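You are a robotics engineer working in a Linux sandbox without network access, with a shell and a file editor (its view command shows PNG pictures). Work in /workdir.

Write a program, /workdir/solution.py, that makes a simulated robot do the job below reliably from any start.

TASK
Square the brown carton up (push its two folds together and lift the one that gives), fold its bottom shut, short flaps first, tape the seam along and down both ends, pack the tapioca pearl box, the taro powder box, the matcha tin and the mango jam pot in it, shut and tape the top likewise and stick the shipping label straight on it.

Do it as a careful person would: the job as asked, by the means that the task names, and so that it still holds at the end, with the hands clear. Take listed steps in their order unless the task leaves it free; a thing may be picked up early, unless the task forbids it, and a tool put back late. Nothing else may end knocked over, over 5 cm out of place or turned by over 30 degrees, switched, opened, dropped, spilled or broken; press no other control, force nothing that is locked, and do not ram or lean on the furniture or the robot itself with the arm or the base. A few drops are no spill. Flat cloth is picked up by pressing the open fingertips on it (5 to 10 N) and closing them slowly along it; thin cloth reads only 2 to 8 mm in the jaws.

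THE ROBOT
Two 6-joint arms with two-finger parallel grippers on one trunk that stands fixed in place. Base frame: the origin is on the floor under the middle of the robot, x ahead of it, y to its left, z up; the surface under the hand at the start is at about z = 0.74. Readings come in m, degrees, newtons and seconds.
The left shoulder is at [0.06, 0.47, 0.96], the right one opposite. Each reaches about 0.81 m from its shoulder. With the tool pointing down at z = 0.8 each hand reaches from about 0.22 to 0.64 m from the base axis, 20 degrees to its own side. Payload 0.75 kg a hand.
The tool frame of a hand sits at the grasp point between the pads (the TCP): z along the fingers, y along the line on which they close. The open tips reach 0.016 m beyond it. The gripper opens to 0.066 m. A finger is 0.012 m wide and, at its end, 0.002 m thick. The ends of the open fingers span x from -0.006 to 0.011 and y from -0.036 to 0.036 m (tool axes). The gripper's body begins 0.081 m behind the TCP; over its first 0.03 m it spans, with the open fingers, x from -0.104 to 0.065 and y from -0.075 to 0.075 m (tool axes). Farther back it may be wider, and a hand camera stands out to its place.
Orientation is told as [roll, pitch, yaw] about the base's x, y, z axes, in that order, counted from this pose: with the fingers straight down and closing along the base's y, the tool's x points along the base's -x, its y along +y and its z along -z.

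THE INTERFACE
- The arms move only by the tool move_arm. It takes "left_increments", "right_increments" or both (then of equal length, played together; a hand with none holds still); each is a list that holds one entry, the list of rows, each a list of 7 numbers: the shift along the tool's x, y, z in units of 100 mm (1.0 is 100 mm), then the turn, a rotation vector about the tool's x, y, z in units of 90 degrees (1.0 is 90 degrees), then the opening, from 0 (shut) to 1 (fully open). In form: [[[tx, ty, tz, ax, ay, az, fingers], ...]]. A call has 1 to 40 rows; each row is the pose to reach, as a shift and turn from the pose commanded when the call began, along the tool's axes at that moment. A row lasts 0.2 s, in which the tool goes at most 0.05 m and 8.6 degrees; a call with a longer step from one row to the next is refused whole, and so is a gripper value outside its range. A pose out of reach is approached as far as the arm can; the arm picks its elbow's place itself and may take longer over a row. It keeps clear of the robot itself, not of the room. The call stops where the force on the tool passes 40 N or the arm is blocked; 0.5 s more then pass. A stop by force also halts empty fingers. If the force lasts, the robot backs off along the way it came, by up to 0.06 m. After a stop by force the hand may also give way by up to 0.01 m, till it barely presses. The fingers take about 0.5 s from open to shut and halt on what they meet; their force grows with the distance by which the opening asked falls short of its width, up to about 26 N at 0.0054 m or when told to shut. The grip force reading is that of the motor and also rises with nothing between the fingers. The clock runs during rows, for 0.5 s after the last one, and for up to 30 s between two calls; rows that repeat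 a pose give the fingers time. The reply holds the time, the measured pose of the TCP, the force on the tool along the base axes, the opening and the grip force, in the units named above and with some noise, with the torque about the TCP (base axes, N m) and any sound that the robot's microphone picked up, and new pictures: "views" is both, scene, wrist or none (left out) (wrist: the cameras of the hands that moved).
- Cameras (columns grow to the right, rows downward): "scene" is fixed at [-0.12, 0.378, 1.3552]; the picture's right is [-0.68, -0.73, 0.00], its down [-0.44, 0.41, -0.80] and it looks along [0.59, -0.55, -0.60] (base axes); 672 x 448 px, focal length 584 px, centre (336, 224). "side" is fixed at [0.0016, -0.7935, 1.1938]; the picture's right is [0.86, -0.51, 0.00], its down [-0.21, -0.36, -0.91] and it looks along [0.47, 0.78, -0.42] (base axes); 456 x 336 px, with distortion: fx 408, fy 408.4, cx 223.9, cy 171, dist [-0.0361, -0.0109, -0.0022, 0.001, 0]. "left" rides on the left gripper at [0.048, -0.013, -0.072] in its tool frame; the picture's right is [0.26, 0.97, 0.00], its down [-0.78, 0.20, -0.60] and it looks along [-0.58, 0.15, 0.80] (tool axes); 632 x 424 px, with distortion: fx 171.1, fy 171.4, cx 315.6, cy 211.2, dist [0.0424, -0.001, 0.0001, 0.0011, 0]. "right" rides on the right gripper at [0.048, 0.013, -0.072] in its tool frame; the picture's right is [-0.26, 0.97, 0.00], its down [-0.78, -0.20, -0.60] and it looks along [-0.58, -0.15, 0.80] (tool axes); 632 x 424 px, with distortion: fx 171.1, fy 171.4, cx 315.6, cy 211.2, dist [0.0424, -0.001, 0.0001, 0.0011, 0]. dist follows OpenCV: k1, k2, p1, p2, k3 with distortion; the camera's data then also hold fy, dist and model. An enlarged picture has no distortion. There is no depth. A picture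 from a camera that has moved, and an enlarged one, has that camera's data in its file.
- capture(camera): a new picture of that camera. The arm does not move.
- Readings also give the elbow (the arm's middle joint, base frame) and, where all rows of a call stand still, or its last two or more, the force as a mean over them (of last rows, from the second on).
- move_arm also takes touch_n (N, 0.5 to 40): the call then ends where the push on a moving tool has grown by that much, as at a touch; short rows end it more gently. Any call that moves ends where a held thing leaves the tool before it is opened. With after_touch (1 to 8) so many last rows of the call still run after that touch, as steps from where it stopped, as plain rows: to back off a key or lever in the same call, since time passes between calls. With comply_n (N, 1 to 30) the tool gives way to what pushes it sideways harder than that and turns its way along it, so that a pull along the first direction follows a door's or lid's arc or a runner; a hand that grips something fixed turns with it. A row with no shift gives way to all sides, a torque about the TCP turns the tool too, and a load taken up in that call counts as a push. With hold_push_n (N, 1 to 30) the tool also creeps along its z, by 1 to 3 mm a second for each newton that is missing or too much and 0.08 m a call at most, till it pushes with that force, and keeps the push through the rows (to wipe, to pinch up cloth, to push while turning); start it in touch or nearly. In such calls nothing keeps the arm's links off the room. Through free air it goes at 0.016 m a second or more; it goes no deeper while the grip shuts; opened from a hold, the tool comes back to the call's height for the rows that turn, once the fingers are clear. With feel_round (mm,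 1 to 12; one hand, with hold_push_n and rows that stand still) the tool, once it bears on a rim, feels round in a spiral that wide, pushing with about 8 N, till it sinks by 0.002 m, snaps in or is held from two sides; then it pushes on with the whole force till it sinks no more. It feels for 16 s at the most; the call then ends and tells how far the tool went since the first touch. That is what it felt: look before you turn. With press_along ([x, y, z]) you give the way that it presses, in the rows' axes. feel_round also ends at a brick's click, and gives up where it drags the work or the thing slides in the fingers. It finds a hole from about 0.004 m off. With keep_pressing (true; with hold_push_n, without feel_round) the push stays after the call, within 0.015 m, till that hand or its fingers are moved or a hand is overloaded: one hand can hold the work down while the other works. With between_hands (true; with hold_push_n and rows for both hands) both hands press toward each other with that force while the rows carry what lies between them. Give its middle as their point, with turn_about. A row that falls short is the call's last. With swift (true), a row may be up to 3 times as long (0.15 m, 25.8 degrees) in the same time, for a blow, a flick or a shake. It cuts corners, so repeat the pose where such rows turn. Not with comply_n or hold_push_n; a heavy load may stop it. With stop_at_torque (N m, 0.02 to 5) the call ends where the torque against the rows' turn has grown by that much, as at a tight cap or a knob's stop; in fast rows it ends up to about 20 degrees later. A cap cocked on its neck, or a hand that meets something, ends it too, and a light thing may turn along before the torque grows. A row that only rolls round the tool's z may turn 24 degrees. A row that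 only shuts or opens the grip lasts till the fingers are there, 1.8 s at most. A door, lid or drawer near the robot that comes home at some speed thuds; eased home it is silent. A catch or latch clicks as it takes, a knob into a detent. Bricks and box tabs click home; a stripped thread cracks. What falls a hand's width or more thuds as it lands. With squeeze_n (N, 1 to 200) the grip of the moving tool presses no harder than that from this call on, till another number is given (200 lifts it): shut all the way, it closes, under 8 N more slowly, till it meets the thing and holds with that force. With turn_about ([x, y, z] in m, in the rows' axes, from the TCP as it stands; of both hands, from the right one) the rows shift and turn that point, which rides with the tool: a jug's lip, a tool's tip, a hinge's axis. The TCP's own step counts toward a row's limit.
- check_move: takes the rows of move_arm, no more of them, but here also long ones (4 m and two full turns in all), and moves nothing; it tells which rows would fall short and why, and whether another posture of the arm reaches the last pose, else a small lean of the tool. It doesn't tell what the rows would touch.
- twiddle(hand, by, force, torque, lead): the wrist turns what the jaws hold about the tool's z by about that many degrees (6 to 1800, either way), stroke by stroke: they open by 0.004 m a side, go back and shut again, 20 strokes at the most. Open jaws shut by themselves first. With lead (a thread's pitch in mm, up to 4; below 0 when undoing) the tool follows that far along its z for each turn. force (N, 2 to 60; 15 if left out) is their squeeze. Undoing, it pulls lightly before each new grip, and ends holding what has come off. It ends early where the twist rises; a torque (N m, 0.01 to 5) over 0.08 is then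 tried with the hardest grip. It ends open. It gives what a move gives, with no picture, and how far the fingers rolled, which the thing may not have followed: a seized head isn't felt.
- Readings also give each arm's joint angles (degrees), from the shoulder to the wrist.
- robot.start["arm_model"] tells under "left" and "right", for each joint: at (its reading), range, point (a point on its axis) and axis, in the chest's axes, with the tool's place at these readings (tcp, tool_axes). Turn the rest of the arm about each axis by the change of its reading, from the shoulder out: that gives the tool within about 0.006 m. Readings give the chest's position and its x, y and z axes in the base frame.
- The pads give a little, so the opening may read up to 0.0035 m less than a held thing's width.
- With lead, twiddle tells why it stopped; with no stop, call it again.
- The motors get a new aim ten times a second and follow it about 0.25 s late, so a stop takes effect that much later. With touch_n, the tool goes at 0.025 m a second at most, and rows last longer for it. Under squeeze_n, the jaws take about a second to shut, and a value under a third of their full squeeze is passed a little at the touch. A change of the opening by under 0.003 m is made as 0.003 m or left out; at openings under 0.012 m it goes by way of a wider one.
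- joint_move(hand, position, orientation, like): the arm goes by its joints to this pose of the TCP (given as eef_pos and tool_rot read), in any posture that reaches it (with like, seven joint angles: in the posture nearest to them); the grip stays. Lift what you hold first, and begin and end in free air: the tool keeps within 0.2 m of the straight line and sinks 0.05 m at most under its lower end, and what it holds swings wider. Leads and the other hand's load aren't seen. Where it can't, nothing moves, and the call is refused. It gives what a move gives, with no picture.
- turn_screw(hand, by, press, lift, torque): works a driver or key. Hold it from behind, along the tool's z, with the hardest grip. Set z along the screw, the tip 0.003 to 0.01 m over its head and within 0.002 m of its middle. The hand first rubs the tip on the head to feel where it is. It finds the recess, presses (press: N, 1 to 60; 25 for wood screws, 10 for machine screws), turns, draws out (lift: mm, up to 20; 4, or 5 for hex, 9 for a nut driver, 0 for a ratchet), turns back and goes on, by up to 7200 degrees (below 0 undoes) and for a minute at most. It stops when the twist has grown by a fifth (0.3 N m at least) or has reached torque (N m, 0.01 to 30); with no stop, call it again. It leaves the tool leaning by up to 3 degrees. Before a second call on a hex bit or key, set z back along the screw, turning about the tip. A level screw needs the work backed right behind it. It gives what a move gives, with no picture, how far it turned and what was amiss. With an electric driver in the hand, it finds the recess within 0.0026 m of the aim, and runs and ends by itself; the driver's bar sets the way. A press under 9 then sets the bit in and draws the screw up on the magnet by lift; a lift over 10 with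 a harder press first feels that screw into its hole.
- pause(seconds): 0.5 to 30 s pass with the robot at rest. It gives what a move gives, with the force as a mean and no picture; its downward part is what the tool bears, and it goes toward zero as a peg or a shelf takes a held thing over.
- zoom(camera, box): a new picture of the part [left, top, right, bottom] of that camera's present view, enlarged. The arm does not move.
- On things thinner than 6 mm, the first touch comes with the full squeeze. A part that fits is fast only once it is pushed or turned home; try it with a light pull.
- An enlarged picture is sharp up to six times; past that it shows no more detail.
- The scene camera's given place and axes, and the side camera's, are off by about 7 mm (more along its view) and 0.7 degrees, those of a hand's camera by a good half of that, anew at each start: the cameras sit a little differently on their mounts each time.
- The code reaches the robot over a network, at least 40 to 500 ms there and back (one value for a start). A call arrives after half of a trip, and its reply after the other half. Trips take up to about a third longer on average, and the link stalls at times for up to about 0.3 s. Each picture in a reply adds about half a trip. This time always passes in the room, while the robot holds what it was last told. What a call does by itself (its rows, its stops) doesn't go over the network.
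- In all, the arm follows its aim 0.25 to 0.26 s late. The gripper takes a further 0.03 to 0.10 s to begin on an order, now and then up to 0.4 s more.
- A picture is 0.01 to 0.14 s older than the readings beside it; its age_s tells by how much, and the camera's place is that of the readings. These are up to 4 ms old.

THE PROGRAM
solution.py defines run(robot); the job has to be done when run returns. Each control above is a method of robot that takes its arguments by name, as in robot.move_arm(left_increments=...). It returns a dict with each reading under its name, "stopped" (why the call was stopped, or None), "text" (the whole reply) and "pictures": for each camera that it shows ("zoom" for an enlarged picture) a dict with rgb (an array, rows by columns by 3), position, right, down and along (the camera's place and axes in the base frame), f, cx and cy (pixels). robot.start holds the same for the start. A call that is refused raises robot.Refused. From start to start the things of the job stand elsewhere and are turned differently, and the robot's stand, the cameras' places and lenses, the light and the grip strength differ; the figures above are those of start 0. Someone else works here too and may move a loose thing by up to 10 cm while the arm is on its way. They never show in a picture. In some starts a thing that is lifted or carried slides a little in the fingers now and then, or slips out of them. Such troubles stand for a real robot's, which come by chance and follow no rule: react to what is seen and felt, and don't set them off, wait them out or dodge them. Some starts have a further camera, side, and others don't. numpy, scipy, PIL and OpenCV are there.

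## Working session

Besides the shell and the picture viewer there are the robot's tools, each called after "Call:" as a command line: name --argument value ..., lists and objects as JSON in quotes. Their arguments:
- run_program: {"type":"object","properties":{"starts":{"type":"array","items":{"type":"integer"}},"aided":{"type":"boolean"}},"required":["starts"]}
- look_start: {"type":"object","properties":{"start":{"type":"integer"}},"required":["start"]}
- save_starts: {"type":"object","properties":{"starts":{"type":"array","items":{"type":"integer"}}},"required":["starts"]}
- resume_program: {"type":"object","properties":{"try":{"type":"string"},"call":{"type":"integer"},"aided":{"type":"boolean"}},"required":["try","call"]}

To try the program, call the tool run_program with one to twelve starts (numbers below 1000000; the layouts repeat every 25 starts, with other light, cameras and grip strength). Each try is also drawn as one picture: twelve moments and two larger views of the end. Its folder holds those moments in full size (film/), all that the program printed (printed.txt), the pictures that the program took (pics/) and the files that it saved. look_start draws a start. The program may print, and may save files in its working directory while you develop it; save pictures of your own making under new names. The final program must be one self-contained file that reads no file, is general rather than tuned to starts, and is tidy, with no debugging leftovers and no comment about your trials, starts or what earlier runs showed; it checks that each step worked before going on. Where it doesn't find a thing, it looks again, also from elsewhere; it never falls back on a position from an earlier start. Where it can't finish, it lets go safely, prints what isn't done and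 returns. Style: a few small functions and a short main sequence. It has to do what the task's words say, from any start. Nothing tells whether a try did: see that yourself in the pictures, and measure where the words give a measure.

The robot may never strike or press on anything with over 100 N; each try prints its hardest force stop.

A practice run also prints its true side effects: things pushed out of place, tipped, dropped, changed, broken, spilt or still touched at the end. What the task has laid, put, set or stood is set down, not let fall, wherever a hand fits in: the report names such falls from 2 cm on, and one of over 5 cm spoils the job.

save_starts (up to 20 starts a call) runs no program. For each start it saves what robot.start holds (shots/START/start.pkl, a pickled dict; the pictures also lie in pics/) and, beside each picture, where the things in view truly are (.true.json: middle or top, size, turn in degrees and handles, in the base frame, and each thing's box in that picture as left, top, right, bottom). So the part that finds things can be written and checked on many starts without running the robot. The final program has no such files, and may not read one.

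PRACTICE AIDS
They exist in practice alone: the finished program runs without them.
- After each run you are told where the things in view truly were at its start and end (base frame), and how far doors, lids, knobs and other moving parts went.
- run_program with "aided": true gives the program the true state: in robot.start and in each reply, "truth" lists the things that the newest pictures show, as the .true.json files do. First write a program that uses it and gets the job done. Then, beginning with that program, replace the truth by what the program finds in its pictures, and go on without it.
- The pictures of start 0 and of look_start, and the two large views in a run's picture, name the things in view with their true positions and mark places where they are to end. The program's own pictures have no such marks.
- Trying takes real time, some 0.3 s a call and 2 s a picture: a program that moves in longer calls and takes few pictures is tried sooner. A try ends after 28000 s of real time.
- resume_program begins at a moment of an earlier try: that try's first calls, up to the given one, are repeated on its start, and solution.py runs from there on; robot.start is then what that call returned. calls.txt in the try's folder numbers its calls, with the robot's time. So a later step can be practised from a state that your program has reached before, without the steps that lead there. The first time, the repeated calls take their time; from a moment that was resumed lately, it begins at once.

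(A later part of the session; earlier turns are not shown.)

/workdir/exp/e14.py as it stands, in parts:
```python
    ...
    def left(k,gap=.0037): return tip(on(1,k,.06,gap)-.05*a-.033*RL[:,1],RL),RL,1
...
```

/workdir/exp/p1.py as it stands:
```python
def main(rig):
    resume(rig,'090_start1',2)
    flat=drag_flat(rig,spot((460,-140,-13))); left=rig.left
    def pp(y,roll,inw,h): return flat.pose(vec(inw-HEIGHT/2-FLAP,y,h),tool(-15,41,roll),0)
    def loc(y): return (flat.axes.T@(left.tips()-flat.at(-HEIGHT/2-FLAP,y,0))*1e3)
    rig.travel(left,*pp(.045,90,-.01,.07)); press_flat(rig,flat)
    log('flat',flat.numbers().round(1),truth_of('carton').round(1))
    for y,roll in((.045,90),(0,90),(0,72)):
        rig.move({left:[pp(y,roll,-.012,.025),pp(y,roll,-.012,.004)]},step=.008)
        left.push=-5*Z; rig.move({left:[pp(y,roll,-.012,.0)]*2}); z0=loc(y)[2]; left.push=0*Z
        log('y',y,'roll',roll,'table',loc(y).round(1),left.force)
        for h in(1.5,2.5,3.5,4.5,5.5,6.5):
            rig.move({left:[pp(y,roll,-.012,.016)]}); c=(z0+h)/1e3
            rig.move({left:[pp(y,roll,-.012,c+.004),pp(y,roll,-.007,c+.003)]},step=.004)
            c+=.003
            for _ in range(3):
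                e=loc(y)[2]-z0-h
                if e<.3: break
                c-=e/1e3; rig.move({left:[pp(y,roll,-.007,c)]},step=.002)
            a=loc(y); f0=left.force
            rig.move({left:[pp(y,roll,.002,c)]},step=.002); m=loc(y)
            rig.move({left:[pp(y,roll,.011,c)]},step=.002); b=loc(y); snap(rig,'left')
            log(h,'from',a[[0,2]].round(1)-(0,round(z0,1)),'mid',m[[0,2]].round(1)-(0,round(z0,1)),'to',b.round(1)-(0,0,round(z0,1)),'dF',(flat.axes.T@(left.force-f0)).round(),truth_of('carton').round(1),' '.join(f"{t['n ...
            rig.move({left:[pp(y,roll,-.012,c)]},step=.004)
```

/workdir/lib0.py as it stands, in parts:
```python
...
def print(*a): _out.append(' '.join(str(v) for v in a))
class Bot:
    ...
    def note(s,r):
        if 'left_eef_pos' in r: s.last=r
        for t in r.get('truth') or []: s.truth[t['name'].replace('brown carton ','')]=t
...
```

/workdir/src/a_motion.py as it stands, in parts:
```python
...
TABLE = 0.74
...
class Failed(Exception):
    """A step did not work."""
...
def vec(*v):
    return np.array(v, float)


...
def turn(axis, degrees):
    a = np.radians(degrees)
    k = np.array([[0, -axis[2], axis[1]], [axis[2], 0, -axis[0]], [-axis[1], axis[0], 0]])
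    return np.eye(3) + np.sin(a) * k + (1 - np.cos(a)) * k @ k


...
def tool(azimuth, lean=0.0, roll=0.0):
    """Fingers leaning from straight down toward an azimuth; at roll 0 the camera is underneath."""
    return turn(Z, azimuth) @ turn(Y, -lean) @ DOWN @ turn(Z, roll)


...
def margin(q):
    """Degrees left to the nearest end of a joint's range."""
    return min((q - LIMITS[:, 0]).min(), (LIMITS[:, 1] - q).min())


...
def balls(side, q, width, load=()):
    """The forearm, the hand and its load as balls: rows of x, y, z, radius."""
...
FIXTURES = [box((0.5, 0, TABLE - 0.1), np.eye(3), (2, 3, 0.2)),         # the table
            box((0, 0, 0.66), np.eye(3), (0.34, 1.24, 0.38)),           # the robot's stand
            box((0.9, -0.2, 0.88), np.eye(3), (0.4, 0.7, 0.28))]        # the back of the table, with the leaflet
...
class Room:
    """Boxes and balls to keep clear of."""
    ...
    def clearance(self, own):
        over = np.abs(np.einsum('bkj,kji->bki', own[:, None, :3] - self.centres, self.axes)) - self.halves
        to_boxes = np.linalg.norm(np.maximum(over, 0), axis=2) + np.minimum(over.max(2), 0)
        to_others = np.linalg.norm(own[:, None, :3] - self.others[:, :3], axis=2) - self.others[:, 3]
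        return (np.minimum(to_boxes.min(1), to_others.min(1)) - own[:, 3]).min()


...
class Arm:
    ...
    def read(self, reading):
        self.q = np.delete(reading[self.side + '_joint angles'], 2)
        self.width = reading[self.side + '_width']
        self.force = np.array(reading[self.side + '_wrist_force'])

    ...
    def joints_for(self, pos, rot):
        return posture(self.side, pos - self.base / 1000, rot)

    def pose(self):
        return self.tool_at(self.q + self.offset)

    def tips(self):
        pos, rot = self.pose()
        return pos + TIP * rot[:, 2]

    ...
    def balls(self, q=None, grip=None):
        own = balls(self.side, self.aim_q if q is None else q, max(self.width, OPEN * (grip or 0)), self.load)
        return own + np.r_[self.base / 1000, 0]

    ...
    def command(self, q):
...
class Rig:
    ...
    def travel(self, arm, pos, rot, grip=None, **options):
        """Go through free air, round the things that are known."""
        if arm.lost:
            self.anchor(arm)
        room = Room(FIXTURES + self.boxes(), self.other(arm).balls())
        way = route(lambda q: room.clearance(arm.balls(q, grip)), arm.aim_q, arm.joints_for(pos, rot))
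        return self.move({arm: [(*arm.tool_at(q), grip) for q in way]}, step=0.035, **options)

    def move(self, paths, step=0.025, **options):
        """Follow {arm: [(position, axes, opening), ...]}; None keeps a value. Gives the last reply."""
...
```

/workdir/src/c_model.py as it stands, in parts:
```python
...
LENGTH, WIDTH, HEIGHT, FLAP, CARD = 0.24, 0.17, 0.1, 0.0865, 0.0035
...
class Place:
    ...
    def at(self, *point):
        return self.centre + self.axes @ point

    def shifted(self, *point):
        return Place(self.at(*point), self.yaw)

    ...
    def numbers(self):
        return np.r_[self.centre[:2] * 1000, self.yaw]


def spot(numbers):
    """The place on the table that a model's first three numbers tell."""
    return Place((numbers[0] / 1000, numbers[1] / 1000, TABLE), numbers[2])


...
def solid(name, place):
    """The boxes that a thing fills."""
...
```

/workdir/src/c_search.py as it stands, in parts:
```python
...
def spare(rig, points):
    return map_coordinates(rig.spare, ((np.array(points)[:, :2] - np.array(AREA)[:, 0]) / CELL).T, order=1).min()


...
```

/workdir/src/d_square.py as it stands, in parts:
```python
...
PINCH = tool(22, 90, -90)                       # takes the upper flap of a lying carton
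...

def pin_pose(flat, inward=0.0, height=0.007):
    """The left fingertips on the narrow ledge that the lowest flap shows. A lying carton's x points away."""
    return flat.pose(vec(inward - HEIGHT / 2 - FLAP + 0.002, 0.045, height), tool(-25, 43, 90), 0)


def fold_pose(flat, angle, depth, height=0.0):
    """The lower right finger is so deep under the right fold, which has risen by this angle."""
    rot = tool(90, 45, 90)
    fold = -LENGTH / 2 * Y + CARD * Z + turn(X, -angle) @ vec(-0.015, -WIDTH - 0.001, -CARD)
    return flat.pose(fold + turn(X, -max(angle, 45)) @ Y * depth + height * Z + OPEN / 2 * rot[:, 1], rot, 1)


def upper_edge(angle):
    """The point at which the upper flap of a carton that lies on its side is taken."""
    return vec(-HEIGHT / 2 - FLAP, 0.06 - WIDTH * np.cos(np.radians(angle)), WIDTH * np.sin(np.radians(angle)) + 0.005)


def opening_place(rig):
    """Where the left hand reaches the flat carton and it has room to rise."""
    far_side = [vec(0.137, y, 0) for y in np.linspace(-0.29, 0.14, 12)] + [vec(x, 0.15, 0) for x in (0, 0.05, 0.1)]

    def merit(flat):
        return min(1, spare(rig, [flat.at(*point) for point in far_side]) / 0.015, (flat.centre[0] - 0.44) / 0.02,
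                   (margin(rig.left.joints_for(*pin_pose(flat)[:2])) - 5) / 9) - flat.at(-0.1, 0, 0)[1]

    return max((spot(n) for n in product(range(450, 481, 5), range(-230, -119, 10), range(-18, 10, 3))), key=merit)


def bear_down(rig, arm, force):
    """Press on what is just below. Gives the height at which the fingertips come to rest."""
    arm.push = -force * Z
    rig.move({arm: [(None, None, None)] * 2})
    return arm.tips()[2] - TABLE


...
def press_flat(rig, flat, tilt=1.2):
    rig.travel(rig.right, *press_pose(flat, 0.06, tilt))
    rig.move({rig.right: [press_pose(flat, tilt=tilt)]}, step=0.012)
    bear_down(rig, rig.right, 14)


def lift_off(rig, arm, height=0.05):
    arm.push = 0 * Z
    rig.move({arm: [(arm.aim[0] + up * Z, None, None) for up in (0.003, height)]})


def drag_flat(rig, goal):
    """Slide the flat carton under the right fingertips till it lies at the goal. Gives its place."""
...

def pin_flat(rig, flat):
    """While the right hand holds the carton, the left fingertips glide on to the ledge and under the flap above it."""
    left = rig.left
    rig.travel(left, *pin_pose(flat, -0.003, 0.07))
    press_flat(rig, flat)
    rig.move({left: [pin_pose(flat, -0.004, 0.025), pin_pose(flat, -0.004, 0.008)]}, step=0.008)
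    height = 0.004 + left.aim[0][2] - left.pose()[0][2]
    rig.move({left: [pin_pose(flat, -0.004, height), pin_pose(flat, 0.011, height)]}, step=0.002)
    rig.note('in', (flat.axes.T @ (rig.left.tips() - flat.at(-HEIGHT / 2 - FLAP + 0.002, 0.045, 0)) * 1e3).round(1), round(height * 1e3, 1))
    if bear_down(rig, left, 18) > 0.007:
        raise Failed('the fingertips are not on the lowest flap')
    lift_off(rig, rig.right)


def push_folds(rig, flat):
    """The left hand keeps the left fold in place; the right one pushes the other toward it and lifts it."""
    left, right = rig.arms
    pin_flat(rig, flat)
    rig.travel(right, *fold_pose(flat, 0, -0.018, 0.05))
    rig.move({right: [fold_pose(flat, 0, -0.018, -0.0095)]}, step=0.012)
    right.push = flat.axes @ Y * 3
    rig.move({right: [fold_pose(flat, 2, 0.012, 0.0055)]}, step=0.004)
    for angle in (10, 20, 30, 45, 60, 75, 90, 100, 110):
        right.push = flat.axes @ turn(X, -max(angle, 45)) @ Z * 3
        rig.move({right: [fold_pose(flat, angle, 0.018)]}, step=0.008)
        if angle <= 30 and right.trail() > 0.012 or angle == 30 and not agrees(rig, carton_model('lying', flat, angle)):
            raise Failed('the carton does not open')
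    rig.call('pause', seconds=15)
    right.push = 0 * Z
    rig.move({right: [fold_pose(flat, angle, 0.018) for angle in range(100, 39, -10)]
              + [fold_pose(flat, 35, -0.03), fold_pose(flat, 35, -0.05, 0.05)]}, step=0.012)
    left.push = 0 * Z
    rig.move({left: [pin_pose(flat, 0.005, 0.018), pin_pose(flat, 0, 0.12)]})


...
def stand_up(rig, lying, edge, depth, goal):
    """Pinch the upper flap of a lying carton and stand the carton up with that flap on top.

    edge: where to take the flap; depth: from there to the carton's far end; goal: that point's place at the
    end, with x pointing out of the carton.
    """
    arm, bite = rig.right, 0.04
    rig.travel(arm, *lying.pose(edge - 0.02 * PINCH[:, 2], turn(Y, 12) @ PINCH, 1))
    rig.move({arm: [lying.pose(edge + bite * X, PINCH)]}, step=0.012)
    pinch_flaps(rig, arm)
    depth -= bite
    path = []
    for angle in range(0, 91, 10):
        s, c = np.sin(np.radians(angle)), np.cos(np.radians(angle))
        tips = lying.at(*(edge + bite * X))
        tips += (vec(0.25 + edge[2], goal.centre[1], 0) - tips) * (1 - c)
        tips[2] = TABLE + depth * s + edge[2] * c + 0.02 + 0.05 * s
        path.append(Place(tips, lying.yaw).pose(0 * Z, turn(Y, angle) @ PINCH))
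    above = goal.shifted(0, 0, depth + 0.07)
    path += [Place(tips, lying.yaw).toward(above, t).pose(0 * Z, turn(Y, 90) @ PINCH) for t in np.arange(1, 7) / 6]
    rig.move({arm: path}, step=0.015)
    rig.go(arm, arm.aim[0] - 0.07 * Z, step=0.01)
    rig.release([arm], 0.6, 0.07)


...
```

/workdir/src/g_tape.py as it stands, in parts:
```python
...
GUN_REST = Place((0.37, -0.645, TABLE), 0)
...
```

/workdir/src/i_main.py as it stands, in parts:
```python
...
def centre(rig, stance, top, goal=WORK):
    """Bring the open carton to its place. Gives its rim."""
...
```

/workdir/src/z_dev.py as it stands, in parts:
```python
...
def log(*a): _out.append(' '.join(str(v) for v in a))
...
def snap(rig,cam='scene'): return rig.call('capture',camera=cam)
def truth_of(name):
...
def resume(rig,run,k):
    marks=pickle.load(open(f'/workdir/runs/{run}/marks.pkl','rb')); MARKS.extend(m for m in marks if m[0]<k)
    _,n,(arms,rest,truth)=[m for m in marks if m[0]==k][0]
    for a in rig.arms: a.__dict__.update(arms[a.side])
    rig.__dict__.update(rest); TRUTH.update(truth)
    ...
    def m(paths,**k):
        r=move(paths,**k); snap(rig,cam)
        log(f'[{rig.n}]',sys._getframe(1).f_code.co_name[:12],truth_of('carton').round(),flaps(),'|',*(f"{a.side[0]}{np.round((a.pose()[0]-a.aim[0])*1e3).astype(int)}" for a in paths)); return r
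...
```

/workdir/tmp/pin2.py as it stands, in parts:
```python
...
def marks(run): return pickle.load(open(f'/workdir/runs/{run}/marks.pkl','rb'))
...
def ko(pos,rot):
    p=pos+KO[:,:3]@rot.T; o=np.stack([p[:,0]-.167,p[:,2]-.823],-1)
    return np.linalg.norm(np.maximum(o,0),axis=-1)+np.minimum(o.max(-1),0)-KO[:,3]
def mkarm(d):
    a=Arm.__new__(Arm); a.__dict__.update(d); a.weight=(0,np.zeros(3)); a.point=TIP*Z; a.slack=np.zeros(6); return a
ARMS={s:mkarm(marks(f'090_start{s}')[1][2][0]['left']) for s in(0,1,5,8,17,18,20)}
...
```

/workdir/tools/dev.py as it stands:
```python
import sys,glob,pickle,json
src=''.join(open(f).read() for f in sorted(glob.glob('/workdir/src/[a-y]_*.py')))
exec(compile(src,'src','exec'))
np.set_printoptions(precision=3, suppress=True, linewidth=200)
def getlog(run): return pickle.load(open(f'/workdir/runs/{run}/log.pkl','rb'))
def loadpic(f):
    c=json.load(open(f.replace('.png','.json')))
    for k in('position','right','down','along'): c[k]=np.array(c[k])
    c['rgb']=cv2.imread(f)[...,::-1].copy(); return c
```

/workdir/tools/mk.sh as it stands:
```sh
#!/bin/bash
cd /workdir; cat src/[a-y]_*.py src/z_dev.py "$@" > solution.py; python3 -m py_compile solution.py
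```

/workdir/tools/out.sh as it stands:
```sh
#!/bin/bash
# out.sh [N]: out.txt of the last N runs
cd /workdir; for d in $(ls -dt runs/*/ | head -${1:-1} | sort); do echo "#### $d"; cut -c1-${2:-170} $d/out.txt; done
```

Call:
resume_program --try "090_start1" --call 57 --aided true

```text
start 1: the program ran to its end; ended at 383 s after 171 calls; force stops 0; side effects: parcel back is still touched; picture: runs/091_start1/film.png
truly, at the start (base frame, m): brown carton middle [0.435, -0.125, 0.742], turned -62.0 degrees; tapioca pearl box middle [0.321, 0.245, 0.76], turned -9.0 degrees; brown carton inside top [0.395, -0.146, 0.828], turned -62.0 degrees; taro powder box middle [0.352, 0.101, 0.758], turned 67.0 degrees; matcha tin middle [0.465, 0.144, 0.76], turned 144.0 degrees; mango jam pot middle [0.601, 0.278, 0.76], turned 63.0 degrees; shipping label middle [0.59, 0.153, 0.815], turned -123.0 degrees; label feeder middle [0.611, 0.139, 0.777], turned -123.0 degrees; brown carton left bottom flap middle [0.339, -0.136, 0.749], turned to 0.0 degrees (shut 90.0, open 0.0); brown carton front bottom flap middle [0.352, -0.169, 0.742], turned to 0.0 degrees (shut 90.0, open 0.0); brown carton left wall middle [0.418, -0.094, 0.749], turned to 2.0 degrees (shut 90.0, open 0.0); brown carton left top flap middle [0.498, -0.051, 0.749], turned to 0.0 degrees (shut 90.0, open 0.0); brown carton front top flap middle [0.518, -0.08, 0.742], turned to 0.0 degrees (shut 90.0, open 0.0); brown carton back bottom flap middle [0.432, -0.319, 0.752], turned to 0.0 degrees (shut 90.0, open 0.0); brown carton back wall middle [0.515, -0.274, 0.752], turned to 178.0 degrees (shut 90.0, open 0.0); brown carton right bottom flap middle [0.452, -0.348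, 0.745], turned to -0.0 degrees (shut 90.0, open 0.0)
truly, at the end (base frame, m): brown carton middle [0.461, -0.142, 0.744], turned -104.0 degrees; tapioca pearl box middle [0.321, 0.245, 0.76], turned -9.0 degrees; brown carton inside top [0.418, -0.133, 0.831], turned -104.0 degrees; taro powder box middle [0.352, 0.101, 0.758], turned 67.0 degrees; matcha tin middle [0.465, 0.144, 0.76], turned 144.0 degrees; mango jam pot middle [0.601, 0.278, 0.76], turned 63.0 degrees; shipping label middle [0.59, 0.153, 0.815], turned -123.0 degrees; brown carton back wall middle [0.421, -0.307, 0.75], turned to 178.0 degrees (shut 90.0, open 0.0); brown carton front bottom flap middle [0.37, -0.12, 0.744], turned to 0.0 degrees (shut 90.0, open 0.0); brown carton left bottom flap middle [0.382, -0.087, 0.752], turned to -0.5 degrees (shut 90.0, open 0.0); brown carton back bottom flap middle [0.33, -0.285, 0.75], turned to 0.0 degrees (shut 90.0, open 0.0); brown carton right wall middle [0.413, -0.342, 0.743], turned to 2.0 degrees (shut 90.0, open 0.0); brown carton right bottom flap middle [0.326, -0.32, 0.743], turned to 0.1 degrees (shut 90.0, open 0.0); brown carton back top flap middle [0.513, -0.329, 0.75], turned to 0.0 degrees (shut 90.0, open 0.0); brown carton right top flap middle [0.501, -0.363, 0.743], turned to -0.0 degrees (shut 90.0, open 0.0); brown carton left wall middle [0.47, -0.108, 0.752], turned to 2.0 degrees (shut 90.0, open 0.0)
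truly, parts that move: brown carton left bottom flap turns from 90 (shut) to 0 (open) degrees: 0 at the start, -0.5 to 0 on the way, -0.5 at the end; brown carton front bottom flap turns from 90 (shut) to 0 (open) degrees: 0 at the start, 0 to 0.8 on the way, 0 at the end; brown carton left wall turns from 90 (shut) to 0 (open) degrees: 2 at the start, 2 to 2 on the way, 2 at the end; brown carton left top flap turns from 90 (shut) to 0 (open) degrees: 0 at the start, 0 to 0 on the way, 0 at the end; brown carton front top flap turns from 90 (shut) to 0 (open) degrees: 0 at the start, 0 to 0 on the way, -0 at the end; brown carton back bottom flap turns from 90 (shut) to 0 (open) degrees: 0 at the start, 0 to 0 on the way, 0 at the end; brown carton back wall turns from 90 (shut) to 0 (open) degrees: 178 at the start, 178 to 178 on the way, 178 at the end; brown carton right bottom flap turns from 90 (shut) to 0 (open) degrees: -0 at the start, -0 to 0.1 on the way, 0.1 at the end
```

```bash
cd /workdir && tools/out.sh 1 200
```

```text
#### runs/091_start1/
[63] carton 433 -125 28 sh 0.99 e -2 0 0  
[74] carton 456 -141 -13 sh 0.97 e -2 -1 -1  
flat [ 456.2 -141.   -12.8] [ 458. -140.  -12.]
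y 0.045 roll 90 table [-12.8  -0.4  -0.2] [-5.4 13.8 14.7]
1.5 from [-7.4  1.6] mid [-3.3  1. ] to [-1.5 -6.8  0.5] dF [-13.  13.   8.] [ 459. -141.  -13.] 0.0 0.5 -0.2 0.1
2.5 from [-8.2  2.7] mid [-1.7  0.6] to [ 0.  -4.   0.4] dF [-10.  10.   6.] [ 460. -141.  -13.] 0.0 0.6 -0.2 0.1
3.5 from [-8.4  2.2] mid [0.2 0.6] to [ 1.3 -2.4 -0.3] dF [-11.  11.   7.] [ 461. -142.  -14.] 0.0 0.6 -0.2 0.1
4.5 from [-7.2  3.9] mid [-1.   3.7] to [ 1.2 -4.3  1.1] dF [-5.  3. -2.] [ 461. -142.  -14.] 0.0 0.6 -0.2 0.1
5.5 from [-7.4  4.6] mid [-0.7  3.7] to [ 1.7 -4.2  0.9] dF [-9. 11.  4.] [ 461. -142.  -14.] 0.0 0.3 -0.2 0.1
6.5 from [-8.   5.6] mid [-0.6  4.8] to [ 0.4 -6.4  3.2] dF [-4.  2.  1.] [ 461. -142.  -14.] 0.0 0.1 -0.2 0.1
[129] TEXT left hand out of reach, approached as far as the arm can: row 1 (row 1: the arm would meet the robot's body; short by 0.004 m and 0.0 degrees)
y 0 roll 90 table [-11.2   0.2   0.3] [-0.7  3.9  4.2]
1.5 from [-7.5  0.2] mid [-0.7  0.1] to [ 0.6 -5.7 -0.6] dF [-9. 11.  7.] [ 461. -142.  -14.] 0.0 0.8 -0.4 0.1
2.5 from [-7.7  2.5] mid [-1.8  1.4] to [ 0.3 -4.8  0. ] dF [-9.  8.  6.] [ 461. -142.  -13.] 0.0 0.8 -0.4 0.1
3.5 from [-8.7  3. ] mid [-1.   1.7] to [-0.3 -5.1  0.2] dF [-9. 10.  5.] [ 461. -142.  -13.] 0.0 0.8 -0.4 0.1
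4.5 from [-7.3  3.6] mid [-1.3  0.7] to [-0.  -5.7 -0.1] dF [-10.  11.   6.] [ 461. -142.  -13.] 0.0 0.8 -0.4 0.1
5.5 from [-8.1  5.6] mid [-1.8  3.5] to [-0.7 -8.5  2.3] dF [-3.  4. -0.] [ 461. -142.  -14.] 0.0 0.4 -0.5 0.1
6.5 from [-6.9  5. ] mid [-1.4  4.8] to [ 5.5 -7.2  6.4] dF [-2.  1.  1.] [ 461. -142.  -14.] 0.0 0.0 -0.4 0.1
y 0 roll 72 table [-12.5   0.1   2.6] [-4.3 13.8  9.6]
1.5 from [-7.8  1.6] mid [ 0.5 -0.1] to [ 1.8 -7.7  0. ] dF [-6.  6.  3.] [ 462. -142.  -14.] 0.0 0.0 -0.3 0.1
2.5 from [-8.4  2.3] mid [1.4 2. ] to [ 1.3 -7.4  0.8] dF [-3.  2.  0.] [ 461. -142.  -14.] 0.0 0.0 -0.3 0.1
3.5 from [-7.7  3.4] mid [0.6 1.5] to [ 1.3 -7.2  0.4] dF [-4.  5.  0.] [ 461. -142.  -14.] 0.0 0.0 -0.3 0.1
4.5 from [-8.6  3.2] mid [2.1 4.8] to [ 3.2 -6.3  5.4] dF [-5.  2.  2.] [ 461. -142.  -14.] 0.0 0.0 -0.3 0.1
5.5 from [-8.2  4.8] mid [1.4 5.1] to [ 4.4 -7.   5.6] dF [-1.  1. -0.] [ 461. -142.  -14.] 0.0 0.0 -0.3 0.1
6.5 from [-7.1  6.1] mid [0.8 4.6] to [ 6.9 -3.9  6.5] dF [-4.  2.  1.] [ 461. -142.  -14.] 0.0 0.0 -0.5 0.1
```

```bash
cd /workdir && python3 - <<'E'
s=open('exp/p1.py').read()
s=s.replace("press_flat(rig,flat)","hp=lambda h:flat.pose(vec(0,-.09,h),tool(0),.3); rig.travel(rig.right,*hp(.06)); rig.move({rig.right:[hp(.012)]},step=.012); bear_down(rig,rig.right,14)")
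s=s.replace("((.045,90),(0,90),(0,72))","((.045,90),(.01,90),(.01,72))").replace("(1.5,2.5,3.5,4.5,5.5,6.5)","(3,4,5,6,7,8)").replace("460,-140,-13","465,-140,-13")
s=s.replace("""truth_of('carton').round(1),' '.join""","""truth_of('carton').round(1),TRUTH['brown carton']['centre'][2],' '.join""")
open('exp/p1.py','w').write(s)
E
tools/mk.sh exp/p1.py
```

```text
(no output)
```

Call:
resume_program --try "090_start1" --call 57 --aided true

```text
start 1: the program ran to its end; ended at 371 s after 166 calls; force stops 0; side effects: parcel back is still touched; picture: runs/092_start1/film.png
truly, at the start (base frame, m): brown carton middle [0.435, -0.125, 0.742], turned -62.0 degrees; tapioca pearl box middle [0.321, 0.245, 0.76], turned -9.0 degrees; brown carton inside top [0.395, -0.146, 0.828], turned -62.0 degrees; taro powder box middle [0.352, 0.101, 0.758], turned 67.0 degrees; matcha tin middle [0.465, 0.144, 0.76], turned 144.0 degrees; mango jam pot middle [0.601, 0.278, 0.76], turned 63.0 degrees; shipping label middle [0.59, 0.153, 0.815], turned -123.0 degrees; label feeder middle [0.611, 0.139, 0.777], turned -123.0 degrees; brown carton left bottom flap middle [0.339, -0.136, 0.749], turned to 0.0 degrees (shut 90.0, open 0.0); brown carton front bottom flap middle [0.352, -0.169, 0.742], turned to 0.0 degrees (shut 90.0, open 0.0); brown carton left wall middle [0.418, -0.094, 0.749], turned to 2.0 degrees (shut 90.0, open 0.0); brown carton left top flap middle [0.498, -0.051, 0.749], turned to 0.0 degrees (shut 90.0, open 0.0); brown carton front top flap middle [0.518, -0.08, 0.742], turned to 0.0 degrees (shut 90.0, open 0.0); brown carton back bottom flap middle [0.432, -0.319, 0.752], turned to 0.0 degrees (shut 90.0, open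 0.0); brown carton back wall middle [0.515, -0.274, 0.752], turned to 178.0 degrees (shut 90.0, open 0.0); brown carton right bottom flap middle [0.452, -0.348, 0.745], turned to -0.0 degrees (shut 90.0, open 0.0)
truly, at the end (base frame, m): brown carton middle [0.467, -0.143, 0.742], turned -103.0 degrees; tapioca pearl box middle [0.321, 0.245, 0.76], turned -9.0 degrees; brown carton inside top [0.423, -0.133, 0.828], turned -103.0 degrees; taro powder box middle [0.352, 0.101, 0.758], turned 67.0 degrees; matcha tin middle [0.465, 0.144, 0.76], turned 144.0 degrees; mango jam pot middle [0.601, 0.278, 0.76], turned 63.0 degrees; shipping label middle [0.59, 0.153, 0.815], turned -123.0 degrees; brown carton front bottom flap middle [0.375, -0.122, 0.742], turned to 0.0 degrees (shut 90.0, open 0.0); brown carton left bottom flap middle [0.387, -0.089, 0.749], turned to -0.0 degrees (shut 90.0, open 0.0); brown carton back wall middle [0.428, -0.309, 0.751], turned to 178.0 degrees (shut 90.0, open 0.0); brown carton right wall middle [0.42, -0.343, 0.745], turned to 2.0 degrees (shut 90.0, open 0.0); brown carton back bottom flap middle [0.337, -0.287, 0.751], turned to 0.0 degrees (shut 90.0, open 0.0); brown carton back top flap middle [0.52, -0.33, 0.751], turned to 0.0 degrees (shut 90.0, open 0.0); brown carton left wall middle [0.475, -0.109, 0.749], turned to 2.0 degrees (shut 90.0, open 0.0); brown carton front top flap middle [0.558, -0.164, 0.742], turned to 0.0 degrees (shut 90.0, open 0.0); brown carton right bottom flap middle [0.333, -0.323, 0.745], turned to 0.0 degrees (shut 90.0, open 0.0)
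truly, parts that move: brown carton left bottom flap turns from 90 (shut) to 0 (open) degrees: 0 at the start, -1 to 0.3 on the way, -0 at the end; brown carton front bottom flap turns from 90 (shut) to 0 (open) degrees: 0 at the start, 0 to 0.1 on the way, 0 at the end; brown carton left wall turns from 90 (shut) to 0 (open) degrees: 2 at the start, 2 to 2 on the way, 2 at the end; brown carton left top flap turns from 90 (shut) to 0 (open) degrees: 0 at the start, 0 to 0 on the way, 0 at the end; brown carton front top flap turns from 90 (shut) to 0 (open) degrees: 0 at the start, 0 to 0 on the way, 0 at the end; brown carton back bottom flap turns from 90 (shut) to 0 (open) degrees: 0 at the start, 0 to 0 on the way, 0 at the end; brown carton back wall turns from 90 (shut) to 0 (open) degrees: 178 at the start, 178 to 178 on the way, 178 at the end; brown carton right bottom flap turns from 90 (shut) to 0 (open) degrees: -0 at the start, -0 to 0.1 on the way, 0 at the end
```

```bash
cd /workdir && tools/out.sh 1 200
```

```text
#### runs/092_start1/
[63] carton 433 -125 28 sh 0.99 e -2 0 0  
[74] carton 461 -140 -12 sh 0.97 e -2 0 0  
flat [ 461.3 -140.3  -12.5] [ 463. -140.  -12.]
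y 0.045 roll 90 table [-11.5  -0.7   0.7] [-5.1 12.4 13.4]
3 from [-8.9  2.6] mid [-3.   2.8] to [ 0.3 -4.9  2.6] dF [-9.  8.  6.] [ 466. -143.  -13.] 0.742 0.0 -0.0 0.0 0.1
4 from [-7.2  3.3] mid [-0.6 -0.3] to [ 0.6 -7.7 -0.6] dF [-5.  4.  2.] [ 467. -144.  -13.] 0.742 0.0 0.1 0.0 0.0
5 from [-8.5  4.3] mid [1. 4.] to [ 5.6 -2.7  3.3] dF [-2.  0.  0.] [ 467. -144.  -13.] 0.742 0.0 0.1 -0.6 0.0
6 from [-9.  6.] mid [0.4 4.2] to [ 5.9 -2.4  3.3] dF [-2.  2. -0.] [ 467. -144.  -13.] 0.742 0.0 0.0 -0.8 0.0
7 from [-7.9  6.9] mid [1.1 6.4] to [ 4.6 -2.6  5.1] dF [-2.  1. -1.] [ 467. -144.  -13.] 0.742 0.0 0.0 -0.4 0.0
8 from [-8.4  7.5] mid [1.3 6.7] to [ 4.7 -3.   4.3] dF [-3.  1.  2.] [ 467. -143.  -13.] 0.742 0.0 0.0 0.3 0.0
y 0.01 roll 90 table [-11.6  -1.1   1. ] [-2.8 11.1  9.9]
3 from [-7.4  3. ] mid [0.8 2.6] to [ 6.1 -2.4  3.2] dF [-4.  5.  1.] [ 467. -143.  -13.] 0.742 0.0 0.0 0.1 0.0
4 from [-7.8  3.5] mid [1.1 2.7] to [ 6.  -3.   2.7] dF [-4.  2.  1.] [ 467. -143.  -13.] 0.742 0.0 0.0 0.1 0.0
5 from [-8.3  4.6] mid [1.1 5.6] to [ 6. -2.  3.] dF [-3.  1.  0.] [ 467. -143.  -13.] 0.742 0.0 0.0 -0.2 0.0
6 from [-8.6  6. ] mid [1.  5.6] to [ 5.6 -2.7  4.2] dF [-3. -0. -2.] [ 467. -143.  -13.] 0.742 0.0 0.0 -0.9 0.0
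7 from [-8.7  6. ] mid [0.6 6. ] to [ 5.8 -2.2  4.3] dF [-2.  1. -0.] [ 467. -143.  -13.] 0.742 0.0 0.0 -1.0 0.0
8 from [-8.7  7.3] mid [0.9 7.6] to [ 5.2 -2.2  4.7] dF [-2. -2. -1.] [ 467. -143.  -13.] 0.742 0.0 0.0 -1.0 0.0
y 0.01 roll 72 table [-12.4  -0.5   2.6] [-6.6 14.7 14.7]
3 from [-9.1  2.7] mid [1.5 3.4] to [ 7.8 -1.8  2.9] dF [-1.  1.  1.] [ 467. -143.  -13.] 0.742 0.0 0.0 -1.0 0.0
4 from [-7.8  3.3] mid [0.  1.2] to [ 2.4 -5.  -0.7] dF [-6.  3.  1.] [ 467. -143.  -13.] 0.742 0.0 0.0 -1.0 0.0
5 from [-8.6  5.3] mid [1.2 5.4] to [ 7.2 -1.8  3.6] dF [-1.  2.  0.] [ 467. -143.  -13.] 0.742 0.0 0.1 -0.9 0.0
6 from [-7.   6.1] mid [1.3 4.2] to [ 7.2 -0.4  2.5] dF [-4.  2.  1.] [ 467. -143.  -13.] 0.742 0.0 0.0 -0.8 0.0
7 from [-7.6  6.1] mid [1.1 6.4] to [ 5.4 -2.8  4.8] dF [-3.  1.  0.] [ 467. -143.  -13.] 0.742 0.0 0.0 -0.6 0.0
8 from [-8.4  6.7] mid [1.  6.4] to [ 5.7 -2.5  4.7] dF [-3.  1.  0.] [ 467. -143.  -13.] 0.742 0.0 0.0 -0.1 0.0
```

```bash
cd /workdir && cat > exp/p1.py <<'E'
def main(rig):
    resume(rig,'090_start1',2)
    flat0=flat=drag_flat(rig,spot((455,-150,-16))); left=rig.left; e0=flat.numbers()-truth_of('carton')
    def pp(y,roll,inw,h): return flat.pose(vec(inw-HEIGHT/2-FLAP,y,h),tool(-15,41,roll),0)
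    def loc(y): return (flat.axes.T@(left.tips()-flat.at(-HEIGHT/2-FLAP,y,0))*1e3)
    def fl(): return TRUTH['left bottom flap']['now']
    rig.travel(left,*pp(.015,90,-.01,.07))
    hp=lambda h:flat.pose(vec(0,-.09,h),tool(0),.3); rig.travel(rig.right,*hp(.06)); rig.move({rig.right:[hp(.012)]},step=.012); bear_down(rig,rig.right,18)
    for y,roll in((.015,72),(.015,90),(.045,72)):
        for h in(6,7,8,9,10):
            snap(rig,'left'); n=truth_of('carton')+e0; n[2]=flat0.yaw; flat=spot(n); h=(h+(roll<90)*1.5)/1e3
            rig.move({left:[pp(y,roll,-.012,.025),pp(y,roll,-.008,h+.003)]},step=.008)
            c=h+left.aim[0][2]-left.pose()[0][2]
            rig.move({left:[pp(y,roll,-.008,c),pp(y,roll,.002,c)]},step=.002); m=loc(y)
            left.push=flat.axes@vec(2,0,-3)
            rig.move({left:[pp(y,roll,.003,.005)]*2}); m2=loc(y)
            left.push=flat.axes@vec(6,0,-3)
            rig.move({left:[pp(y,roll,.007,.005)]*2},step=.002); b=loc(y); snap(rig,'left'); f1=fl(); mv=truth_of('carton')+e0-n
            left.push=flat.axes@vec(0,0,-15)
            rig.move({left:[pp(y,roll,.007,.005)]*2},step=.002); b2=loc(y); snap(rig,'left')
            log(y,roll,round(h*1e3,1),'mid',m[[0,2]].round(1),m2[[0,2]].round(1),'to',b.round(1),'flap',f1,'moved',mv[:2].round(),'pressed',b2.round(1),fl())
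            left.push=0*Z
            rig.move({left:[pp(y,roll,.007,.006),pp(y,roll,-.012,.008)]},step=.004)
E
tools/mk.sh exp/p1.py
```

```text
(no output)
```

Call:
resume_program --try "090_start1" --call 57 --aided true

```text
start 1: the program ran to its end; ended at 346 s after 156 calls; force stops 0; side effects: parcel back is still touched; picture: runs/093_start1/film.png
truly, at the start (base frame, m): brown carton middle [0.435, -0.125, 0.742], turned -62.0 degrees; tapioca pearl box middle [0.321, 0.245, 0.76], turned -9.0 degrees; brown carton inside top [0.395, -0.146, 0.828], turned -62.0 degrees; taro powder box middle [0.352, 0.101, 0.758], turned 67.0 degrees; matcha tin middle [0.465, 0.144, 0.76], turned 144.0 degrees; mango jam pot middle [0.601, 0.278, 0.76], turned 63.0 degrees; shipping label middle [0.59, 0.153, 0.815], turned -123.0 degrees; label feeder middle [0.611, 0.139, 0.777], turned -123.0 degrees; brown carton left bottom flap middle [0.339, -0.136, 0.749], turned to 0.0 degrees (shut 90.0, open 0.0); brown carton front bottom flap middle [0.352, -0.169, 0.742], turned to 0.0 degrees (shut 90.0, open 0.0); brown carton left wall middle [0.418, -0.094, 0.749], turned to 2.0 degrees (shut 90.0, open 0.0); brown carton left top flap middle [0.498, -0.051, 0.749], turned to 0.0 degrees (shut 90.0, open 0.0); brown carton front top flap middle [0.518, -0.08, 0.742], turned to 0.0 degrees (shut 90.0, open 0.0); brown carton back bottom flap middle [0.432, -0.319, 0.752], turned to 0.0 degrees (shut 90.0, open 0.0); brown carton back wall middle [0.515, -0.274, 0.752], turned to 178.0 degrees (shut 90.0, open 0.0); brown carton right bottom flap middle [0.452, -0.348, 0.745], turned to -0.0 degrees (shut 90.0, open 0.0)
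truly, at the end (base frame, m): brown carton middle [0.465, -0.163, 0.742], turned -109.0 degrees; tapioca pearl box middle [0.321, 0.245, 0.76], turned -9.0 degrees; brown carton inside top [0.423, -0.149, 0.828], turned -109.0 degrees; taro powder box middle [0.352, 0.101, 0.758], turned 67.0 degrees; matcha tin middle [0.465, 0.144, 0.76], turned 144.0 degrees; mango jam pot middle [0.601, 0.278, 0.76], turned 63.0 degrees; shipping label middle [0.59, 0.153, 0.815], turned -123.0 degrees; brown carton left bottom flap middle [0.391, -0.101, 0.748], turned to 0.0 degrees (shut 90.0, open 0.0); brown carton front bottom flap middle [0.376, -0.133, 0.742], turned to 0.1 degrees (shut 90.0, open 0.0); brown carton back wall middle [0.411, -0.324, 0.751], turned to 178.0 degrees (shut 90.0, open 0.0); brown carton right wall middle [0.4, -0.357, 0.745], turned to 2.0 degrees (shut 90.0, open 0.0); brown carton back bottom flap middle [0.322, -0.294, 0.751], turned to 0.0 degrees (shut 90.0, open 0.0); brown carton back top flap middle [0.5, -0.354, 0.751], turned to 0.0 degrees (shut 90.0, open 0.0); brown carton left wall middle [0.476, -0.13, 0.748], turned to 2.0 degrees (shut 90.0, open 0.0); brown carton front top flap middle [0.554, -0.193, 0.742], turned to 0.1 degrees (shut 90.0, open 0.0); brown carton right bottom flap middle [0.314, -0.329, 0.745], turned to 0.0 degrees (shut 90.0, open 0.0)
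truly, parts that move: brown carton left bottom flap turns from 90 (shut) to 0 (open) degrees: 0 at the start, -1.1 to 0.5 on the way, 0 at the end; brown carton front bottom flap turns from 90 (shut) to 0 (open) degrees: 0 at the start, -0.1 to 0.1 on the way, 0.1 at the end; brown carton left wall turns from 90 (shut) to 0 (open) degrees: 2 at the start, 2 to 2 on the way, 2 at the end; brown carton left top flap turns from 90 (shut) to 0 (open) degrees: 0 at the start, 0 to 0 on the way, 0 at the end; brown carton front top flap turns from 90 (shut) to 0 (open) degrees: 0 at the start, 0 to 0.1 on the way, 0.1 at the end; brown carton back bottom flap turns from 90 (shut) to 0 (open) degrees: 0 at the start, 0 to 0 on the way, 0 at the end; brown carton back wall turns from 90 (shut) to 0 (open) degrees: 178 at the start, 178 to 178 on the way, 178 at the end; brown carton right bottom flap turns from 90 (shut) to 0 (open) degrees: -0 at the start, -0 to -0 on the way, 0 at the end
```

```bash
cd /workdir && tools/out.sh 1 200
```

```text
#### runs/093_start1/
[63] carton 433 -125 28 sh 0.99 e -2 0 0  
[74] carton 451 -151 -16 sh 0.95 e -2 -1 0  
0.015 72 7.5 mid [0.6 6.7] [2.9 5.3] to [ 4.4 -1.2  4.8] flap -0.9 moved [ 1. -1.] pressed [ 5.4 -1.1  4.7] -0.7
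0.015 72 8.5 mid [0.5 8.4] [1.8 5.6] to [ 3.5 -1.4  4.7] flap -0.9 moved [ 0. -1.] pressed [ 3.8 -1.4  5. ] -0.6
0.015 72 9.5 mid [0.4 9.6] [1.6 5.3] to [ 2.9 -2.3  4.8] flap -0.9 moved [0. 0.] pressed [ 3.5 -1.9  4.5] -0.7
0.015 72 10.5 mid [0.9 9.4] [2.5 5.3] to [ 4.5 -0.8  4.6] flap -0.9 moved [ 1. -1.] pressed [ 4.5 -0.8  4.6] -0.7
0.015 72 11.5 mid [1.1 9.6] [3.3 6.1] to [ 4.3 -0.6  5.3] flap -0.9 moved [ 1. -1.] pressed [ 4.1 -1.2  4.9] -0.7
0.015 90 6.0 mid [0.5 3.7] [1.2 3.2] to [ 1.5 -2.6  3.8] flap -0.9 moved [0. 0.] pressed [ 1.3 -2.5  3.1] -0.6
0.015 90 7.0 mid [0.4 6.4] [1.2 2.9] to [ 4.2 -0.4  3.7] flap -0.3 moved [ 2. -2.] pressed [ 4.4 -0.2  3.1] -0.2
0.015 90 8.0 mid [-0.6  7.2] [1.6 3.4] to [ 2.8 -0.9  3.6] flap 0.3 moved [ 1. -1.] pressed [ 2.7 -0.6  2.4] 0.4
0.015 90 9.0 mid [-0.6  9.4] [1.3 3.5] to [ 2.3 -1.2  3.4] flap 0.3 moved [0. 0.] pressed [ 2.4 -1.   2.9] 0.4
0.015 90 10.0 mid [ 0.7 10.5] [0.9 9.3] to [ 3.5 -3.9  9.7] flap 0.4 moved [ 2. -2.] pressed [ 3.9 -3.6  9.1] 0.5
0.045 72 7.5 mid [1.1 7.6] [3.3 5.8] to [ 3.5 -1.8  4.9] flap 0.3 moved [0. 0.] pressed [ 3.9 -1.8  5.1] 0.4
0.045 72 8.5 mid [0.5 9.7] [2.6 4.6] to [ 4.2 -1.1  5. ] flap 0.3 moved [1. 0.] pressed [ 4.5 -1.1  5. ] 0.4
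0.045 72 9.5 mid [ 0.6 11.2] [3.4 5.3] to [ 4.  -0.6  5. ] flap 0.3 moved [ 0. -1.] pressed [ 5.  -0.2  5. ] 0.4
0.045 72 10.5 mid [ 0.2 10. ] [3.8 5.5] to [ 4.2 -0.2  4.7] flap 0.3 moved [1. 0.] pressed [4.8 0.7 4. ] 0.4
0.045 72 11.5 mid [ 0.5 10.3] [3.1 5.2] to [ 4.4 -0.   5.7] flap 0.3 moved [ 0. -1.] pressed [4.3 0.4 4.4] 0.4
```

```bash
cd /workdir && cat > tmp/pin4.py <<'E'
__name__='x'
exec(open('/workdir/tmp/pin2.py').read())
rng=np.random.default_rng(0); D=[]
room=Room(FIXTURES[1:2])
for s,a in ARMS.items():
    for _ in range(300):
        f=spot((rng.uniform(415,470),rng.uniform(-230,-130),rng.uniform(-28,0)))
        pos,rot,_=f.pose(vec(-HEIGHT/2-FLAP+.006,.045,.005),tool(-15,42,72))
        q=a.joints_for(pos,rot)
        if margin(q)<5: continue
        a.push=f.axes@vec(3,0,-15); k=ko(*a.command(q))
        D.append((k.min(),room.clearance(a.balls(q-a.offset)),room.clearance(a.balls(q)),pos[0],k.argmin()))
D=np.array(D); print(np.bincount(D[:,4].astype(int)))
for j in(1,2,3):
    p=np.polyfit(D[:,j],D[:,0],1); r=D[:,0]-np.polyval(p,D[:,j]); print(j,p,r.std(),r.min(), 'zero at',-p[1]/p[0])
E
python3 tmp/pin4.py
```

```text
[1031  156    0    0    0  543]
1 [1.109 0.006] 0.0028567416518616613 -0.008474724797158759 zero at -0.005650715240156003
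2 [1.112 0.007] 0.007960244741215004 -0.028562966178484805 zero at -0.006521979025454611
3 [ 0.97  -0.275] 0.00808006370149268 -0.022013342776844108 zero at 0.2830826088252768
```

```bash
cd /workdir && python3 - <<'E'
p='src/d_square.py'; s=open(p).read()
a=s.index('def pin_pose'); b=s.index('def fold_pose')
s=s[:a]+'''def pin_pose(flat, inward=0.0, height=0.005):
    """The left fingertips at the narrow ledge that the lowest flap shows. A lying carton's x points away."""
    return flat.pose(vec(inward - HEIGHT / 2 - FLAP, 0.045, height), tool(-15, 43, 72), 0)


'''+s[b:]
a=s.index('def opening_place'); b=s.index('def bear_down')
s=s[:a]+'''def opening_place(rig):
    """Where the left hand reaches the flat carton, clear of the robot, and the carton has room to rise."""
    outline = [(0.137, y, 0) for y in np.linspace(-0.29, 0.14, 12)] + [(x, 0.15, 0) for x in (0, 0.05, 0.1)]
    outline.append((-0.145, 0.045, 0))
    stand = Room(FIXTURES[1:2])

    def merit(flat):
        q = rig.left.joints_for(*pin_pose(flat)[:2]) - rig.left.offset
        return min(1, spare(rig, [flat.at(*point) for point in outline]) / 0.015, (margin(q) - 5) / 9,
                   stand.clearance(rig.left.balls(q)) / 0.015 + 0.4, (flat.at(-0.137, -0.29, 0)[0] - 0.17) / 0.03,
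                   (flat.centre[0] - 0.37) / 0.08) - flat.at(-0.1, 0, 0)[1]

    return max((spot(n) for n in product(range(420, 481, 5), range(-230, -119, 10), range(-24, 1, 3))), key=merit)


'''+s[b:]
a=s.index('def pin_flat'); b=s.index('def push_folds')
s=s[:a]+'''def pin_flat(rig, flat):
    """While the right hand holds the carton, the left fingertips glide over the ledge as far as they can."""
    left = rig.left
    rig.travel(left, *pin_pose(flat, -0.013, 0.07))
    press_flat(rig, flat.shifted(0.03, 0.04, 0), 0)
    rig.move({left: [pin_pose(flat, -0.013, 0.003)]}, step=0.008)
    table = bear_down(rig, left, 15)
    for height in table + vec(0.006, 0.0075, 0.0045, 0.006):
        left.push = 0 * Z
        rig.move({left: [pin_pose(flat, -0.013, 0.02), pin_pose(flat, -0.008, height + 0.003)]}, step=0.008)
        height += left.aim[0][2] - left.pose()[0][2]
        rig.move({left: [pin_pose(flat, -0.008, height), pin_pose(flat, 0.007, height)]}, step=0.002)
        for force in (3, 15):
            left.push = flat.axes @ vec(3, 0, -force)
            rig.move({left: [pin_pose(flat, 0.007, table + 0.003)] * 2})
        rig.note('in', (flat.axes.T @ (rig.left.tips() - flat.at(-HEIGHT / 2 - FLAP, 0.045, table)) * 1e3).round(1), round(table * 1e3, 1))
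        if 0.0012 < left.tips()[2] - TABLE - table < 0.0055:
            return lift_off(rig, rig.right)
    raise Failed('the fingertips are not on the lowest flap')


'''+s[b:]
s=s.replace("pin_pose(flat, 0.005, 0.018), pin_pose(flat, 0, 0.12)","pin_pose(flat, 0.002, 0.018), pin_pose(flat, 0, 0.12)")
s=s.replace("lying.pose(edge - 0.02 * PINCH[:, 2], turn(Y, 12) @ PINCH, 1)","lying.pose(edge - 0.02 * PINCH[:, 2], turn(Y, 22) @ PINCH, 1)")
open(p,'w').write(s)
E
cat > tmp/pin5.py <<'E'
__name__='x'
exec(open('/workdir/tmp/pin2.py').read())
import time
class R: pass
for s in (0,1,5,8,17,18,20):
    st=marks(f'090_start{s}')[1][2]; rig=R(); rig.spare=st[1]['spare']; rig.left=a=mkarm(st[0]['left'])
    t=time.time(); f=opening_place(rig); t=time.time()-t
    pos,rot,_=pin_pose(f,.007,.005); q=a.joints_for(pos,rot); a.push=f.axes@vec(3,0,-15)
    print(s,f.numbers(),'ko',round(ko(*a.command(q)).min()*1e3),'mg',round(margin(q)),'%.1fs'%t)
E
python3 tmp/pin5.py; echo "def main(rig): steps(rig,0,4)" > exp/x.py; tools/mk.sh exp/x.py
```

```text
0 [ 450. -210.  -24.] ko 56 mg 14 0.8s
1 [ 450. -210.  -24.] ko 63 mg 14 0.6s
5 [ 435. -220.  -21.] ko 31 mg 12 0.6s
8 [ 450. -210.  -24.] ko 41 mg 13 0.7s
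17 [ 450. -210.  -24.] ko 66 mg 14 0.7s
18 [ 450. -210.  -24.] ko 62 mg 14 0.7s
20 [ 450. -210.  -24.] ko 62 mg 14 0.6s
```

```bash
cd /workdir && cat > tmp/pin6.py <<'E'
__name__='x'
exec(open('/workdir/tmp/pin2.py').read())
r=mkarm(marks('090_start1')[1][2][0]['right']); gun=Room(solid('tape gun',GUN_REST))
for n in((460,-200,-15),(450,-210,-24),(435,-220,-21),(450,-190,-15)):
    f=spot(n); out=[]
    for pose in [fold_pose(f,0,-.018,-.0095),fold_pose(f,30,.018),fold_pose(f,110,.018),fold_pose(f,35,-.05,.05),f.pose(upper_edge(56)-.02*PINCH[:,2],turn(Y,22)@PINCH),f.pose(upper_edge(56)+.01*X,turn(Y,11)@PINCH),f.pose(upper_edge(56)+.04*X,PINCH)]:
        q=r.joints_for(*pose[:2]); r.push=0*Z
        out.append((round(margin(q)),round(ko(*r.command(q)).min()*1e3),round(gun.clearance(r.balls(q,1))*1e3)))
    print(n,out)
E
python3 tmp/pin6.py
```

```text
(460, -200, -15) [(42, 127, 27), (46, 149, 101), (41, 225, 244), (51, 194, 170), (34, 18, 380), (36, 20, 370), (37, 17, 346)]
(450, -210, -24) [(33, 61, 55), (32, 94, 118), (32, 199, 255), (41, 149, 184), (43, 17, 410), (44, 14, 398), (37, 18, 372)]
(435, -220, -21) [(36, 64, 37), (35, 94, 104), (35, 191, 247), (43, 149, 174), (37, 13, 393), (38, 4, 381), (38, 16, 363)]
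(450, -190, -15) [(43, 117, 34), (44, 139, 107), (39, 216, 255), (51, 186, 178), (36, 15, 392), (37, 13, 384), (38, 17, 359)]
```

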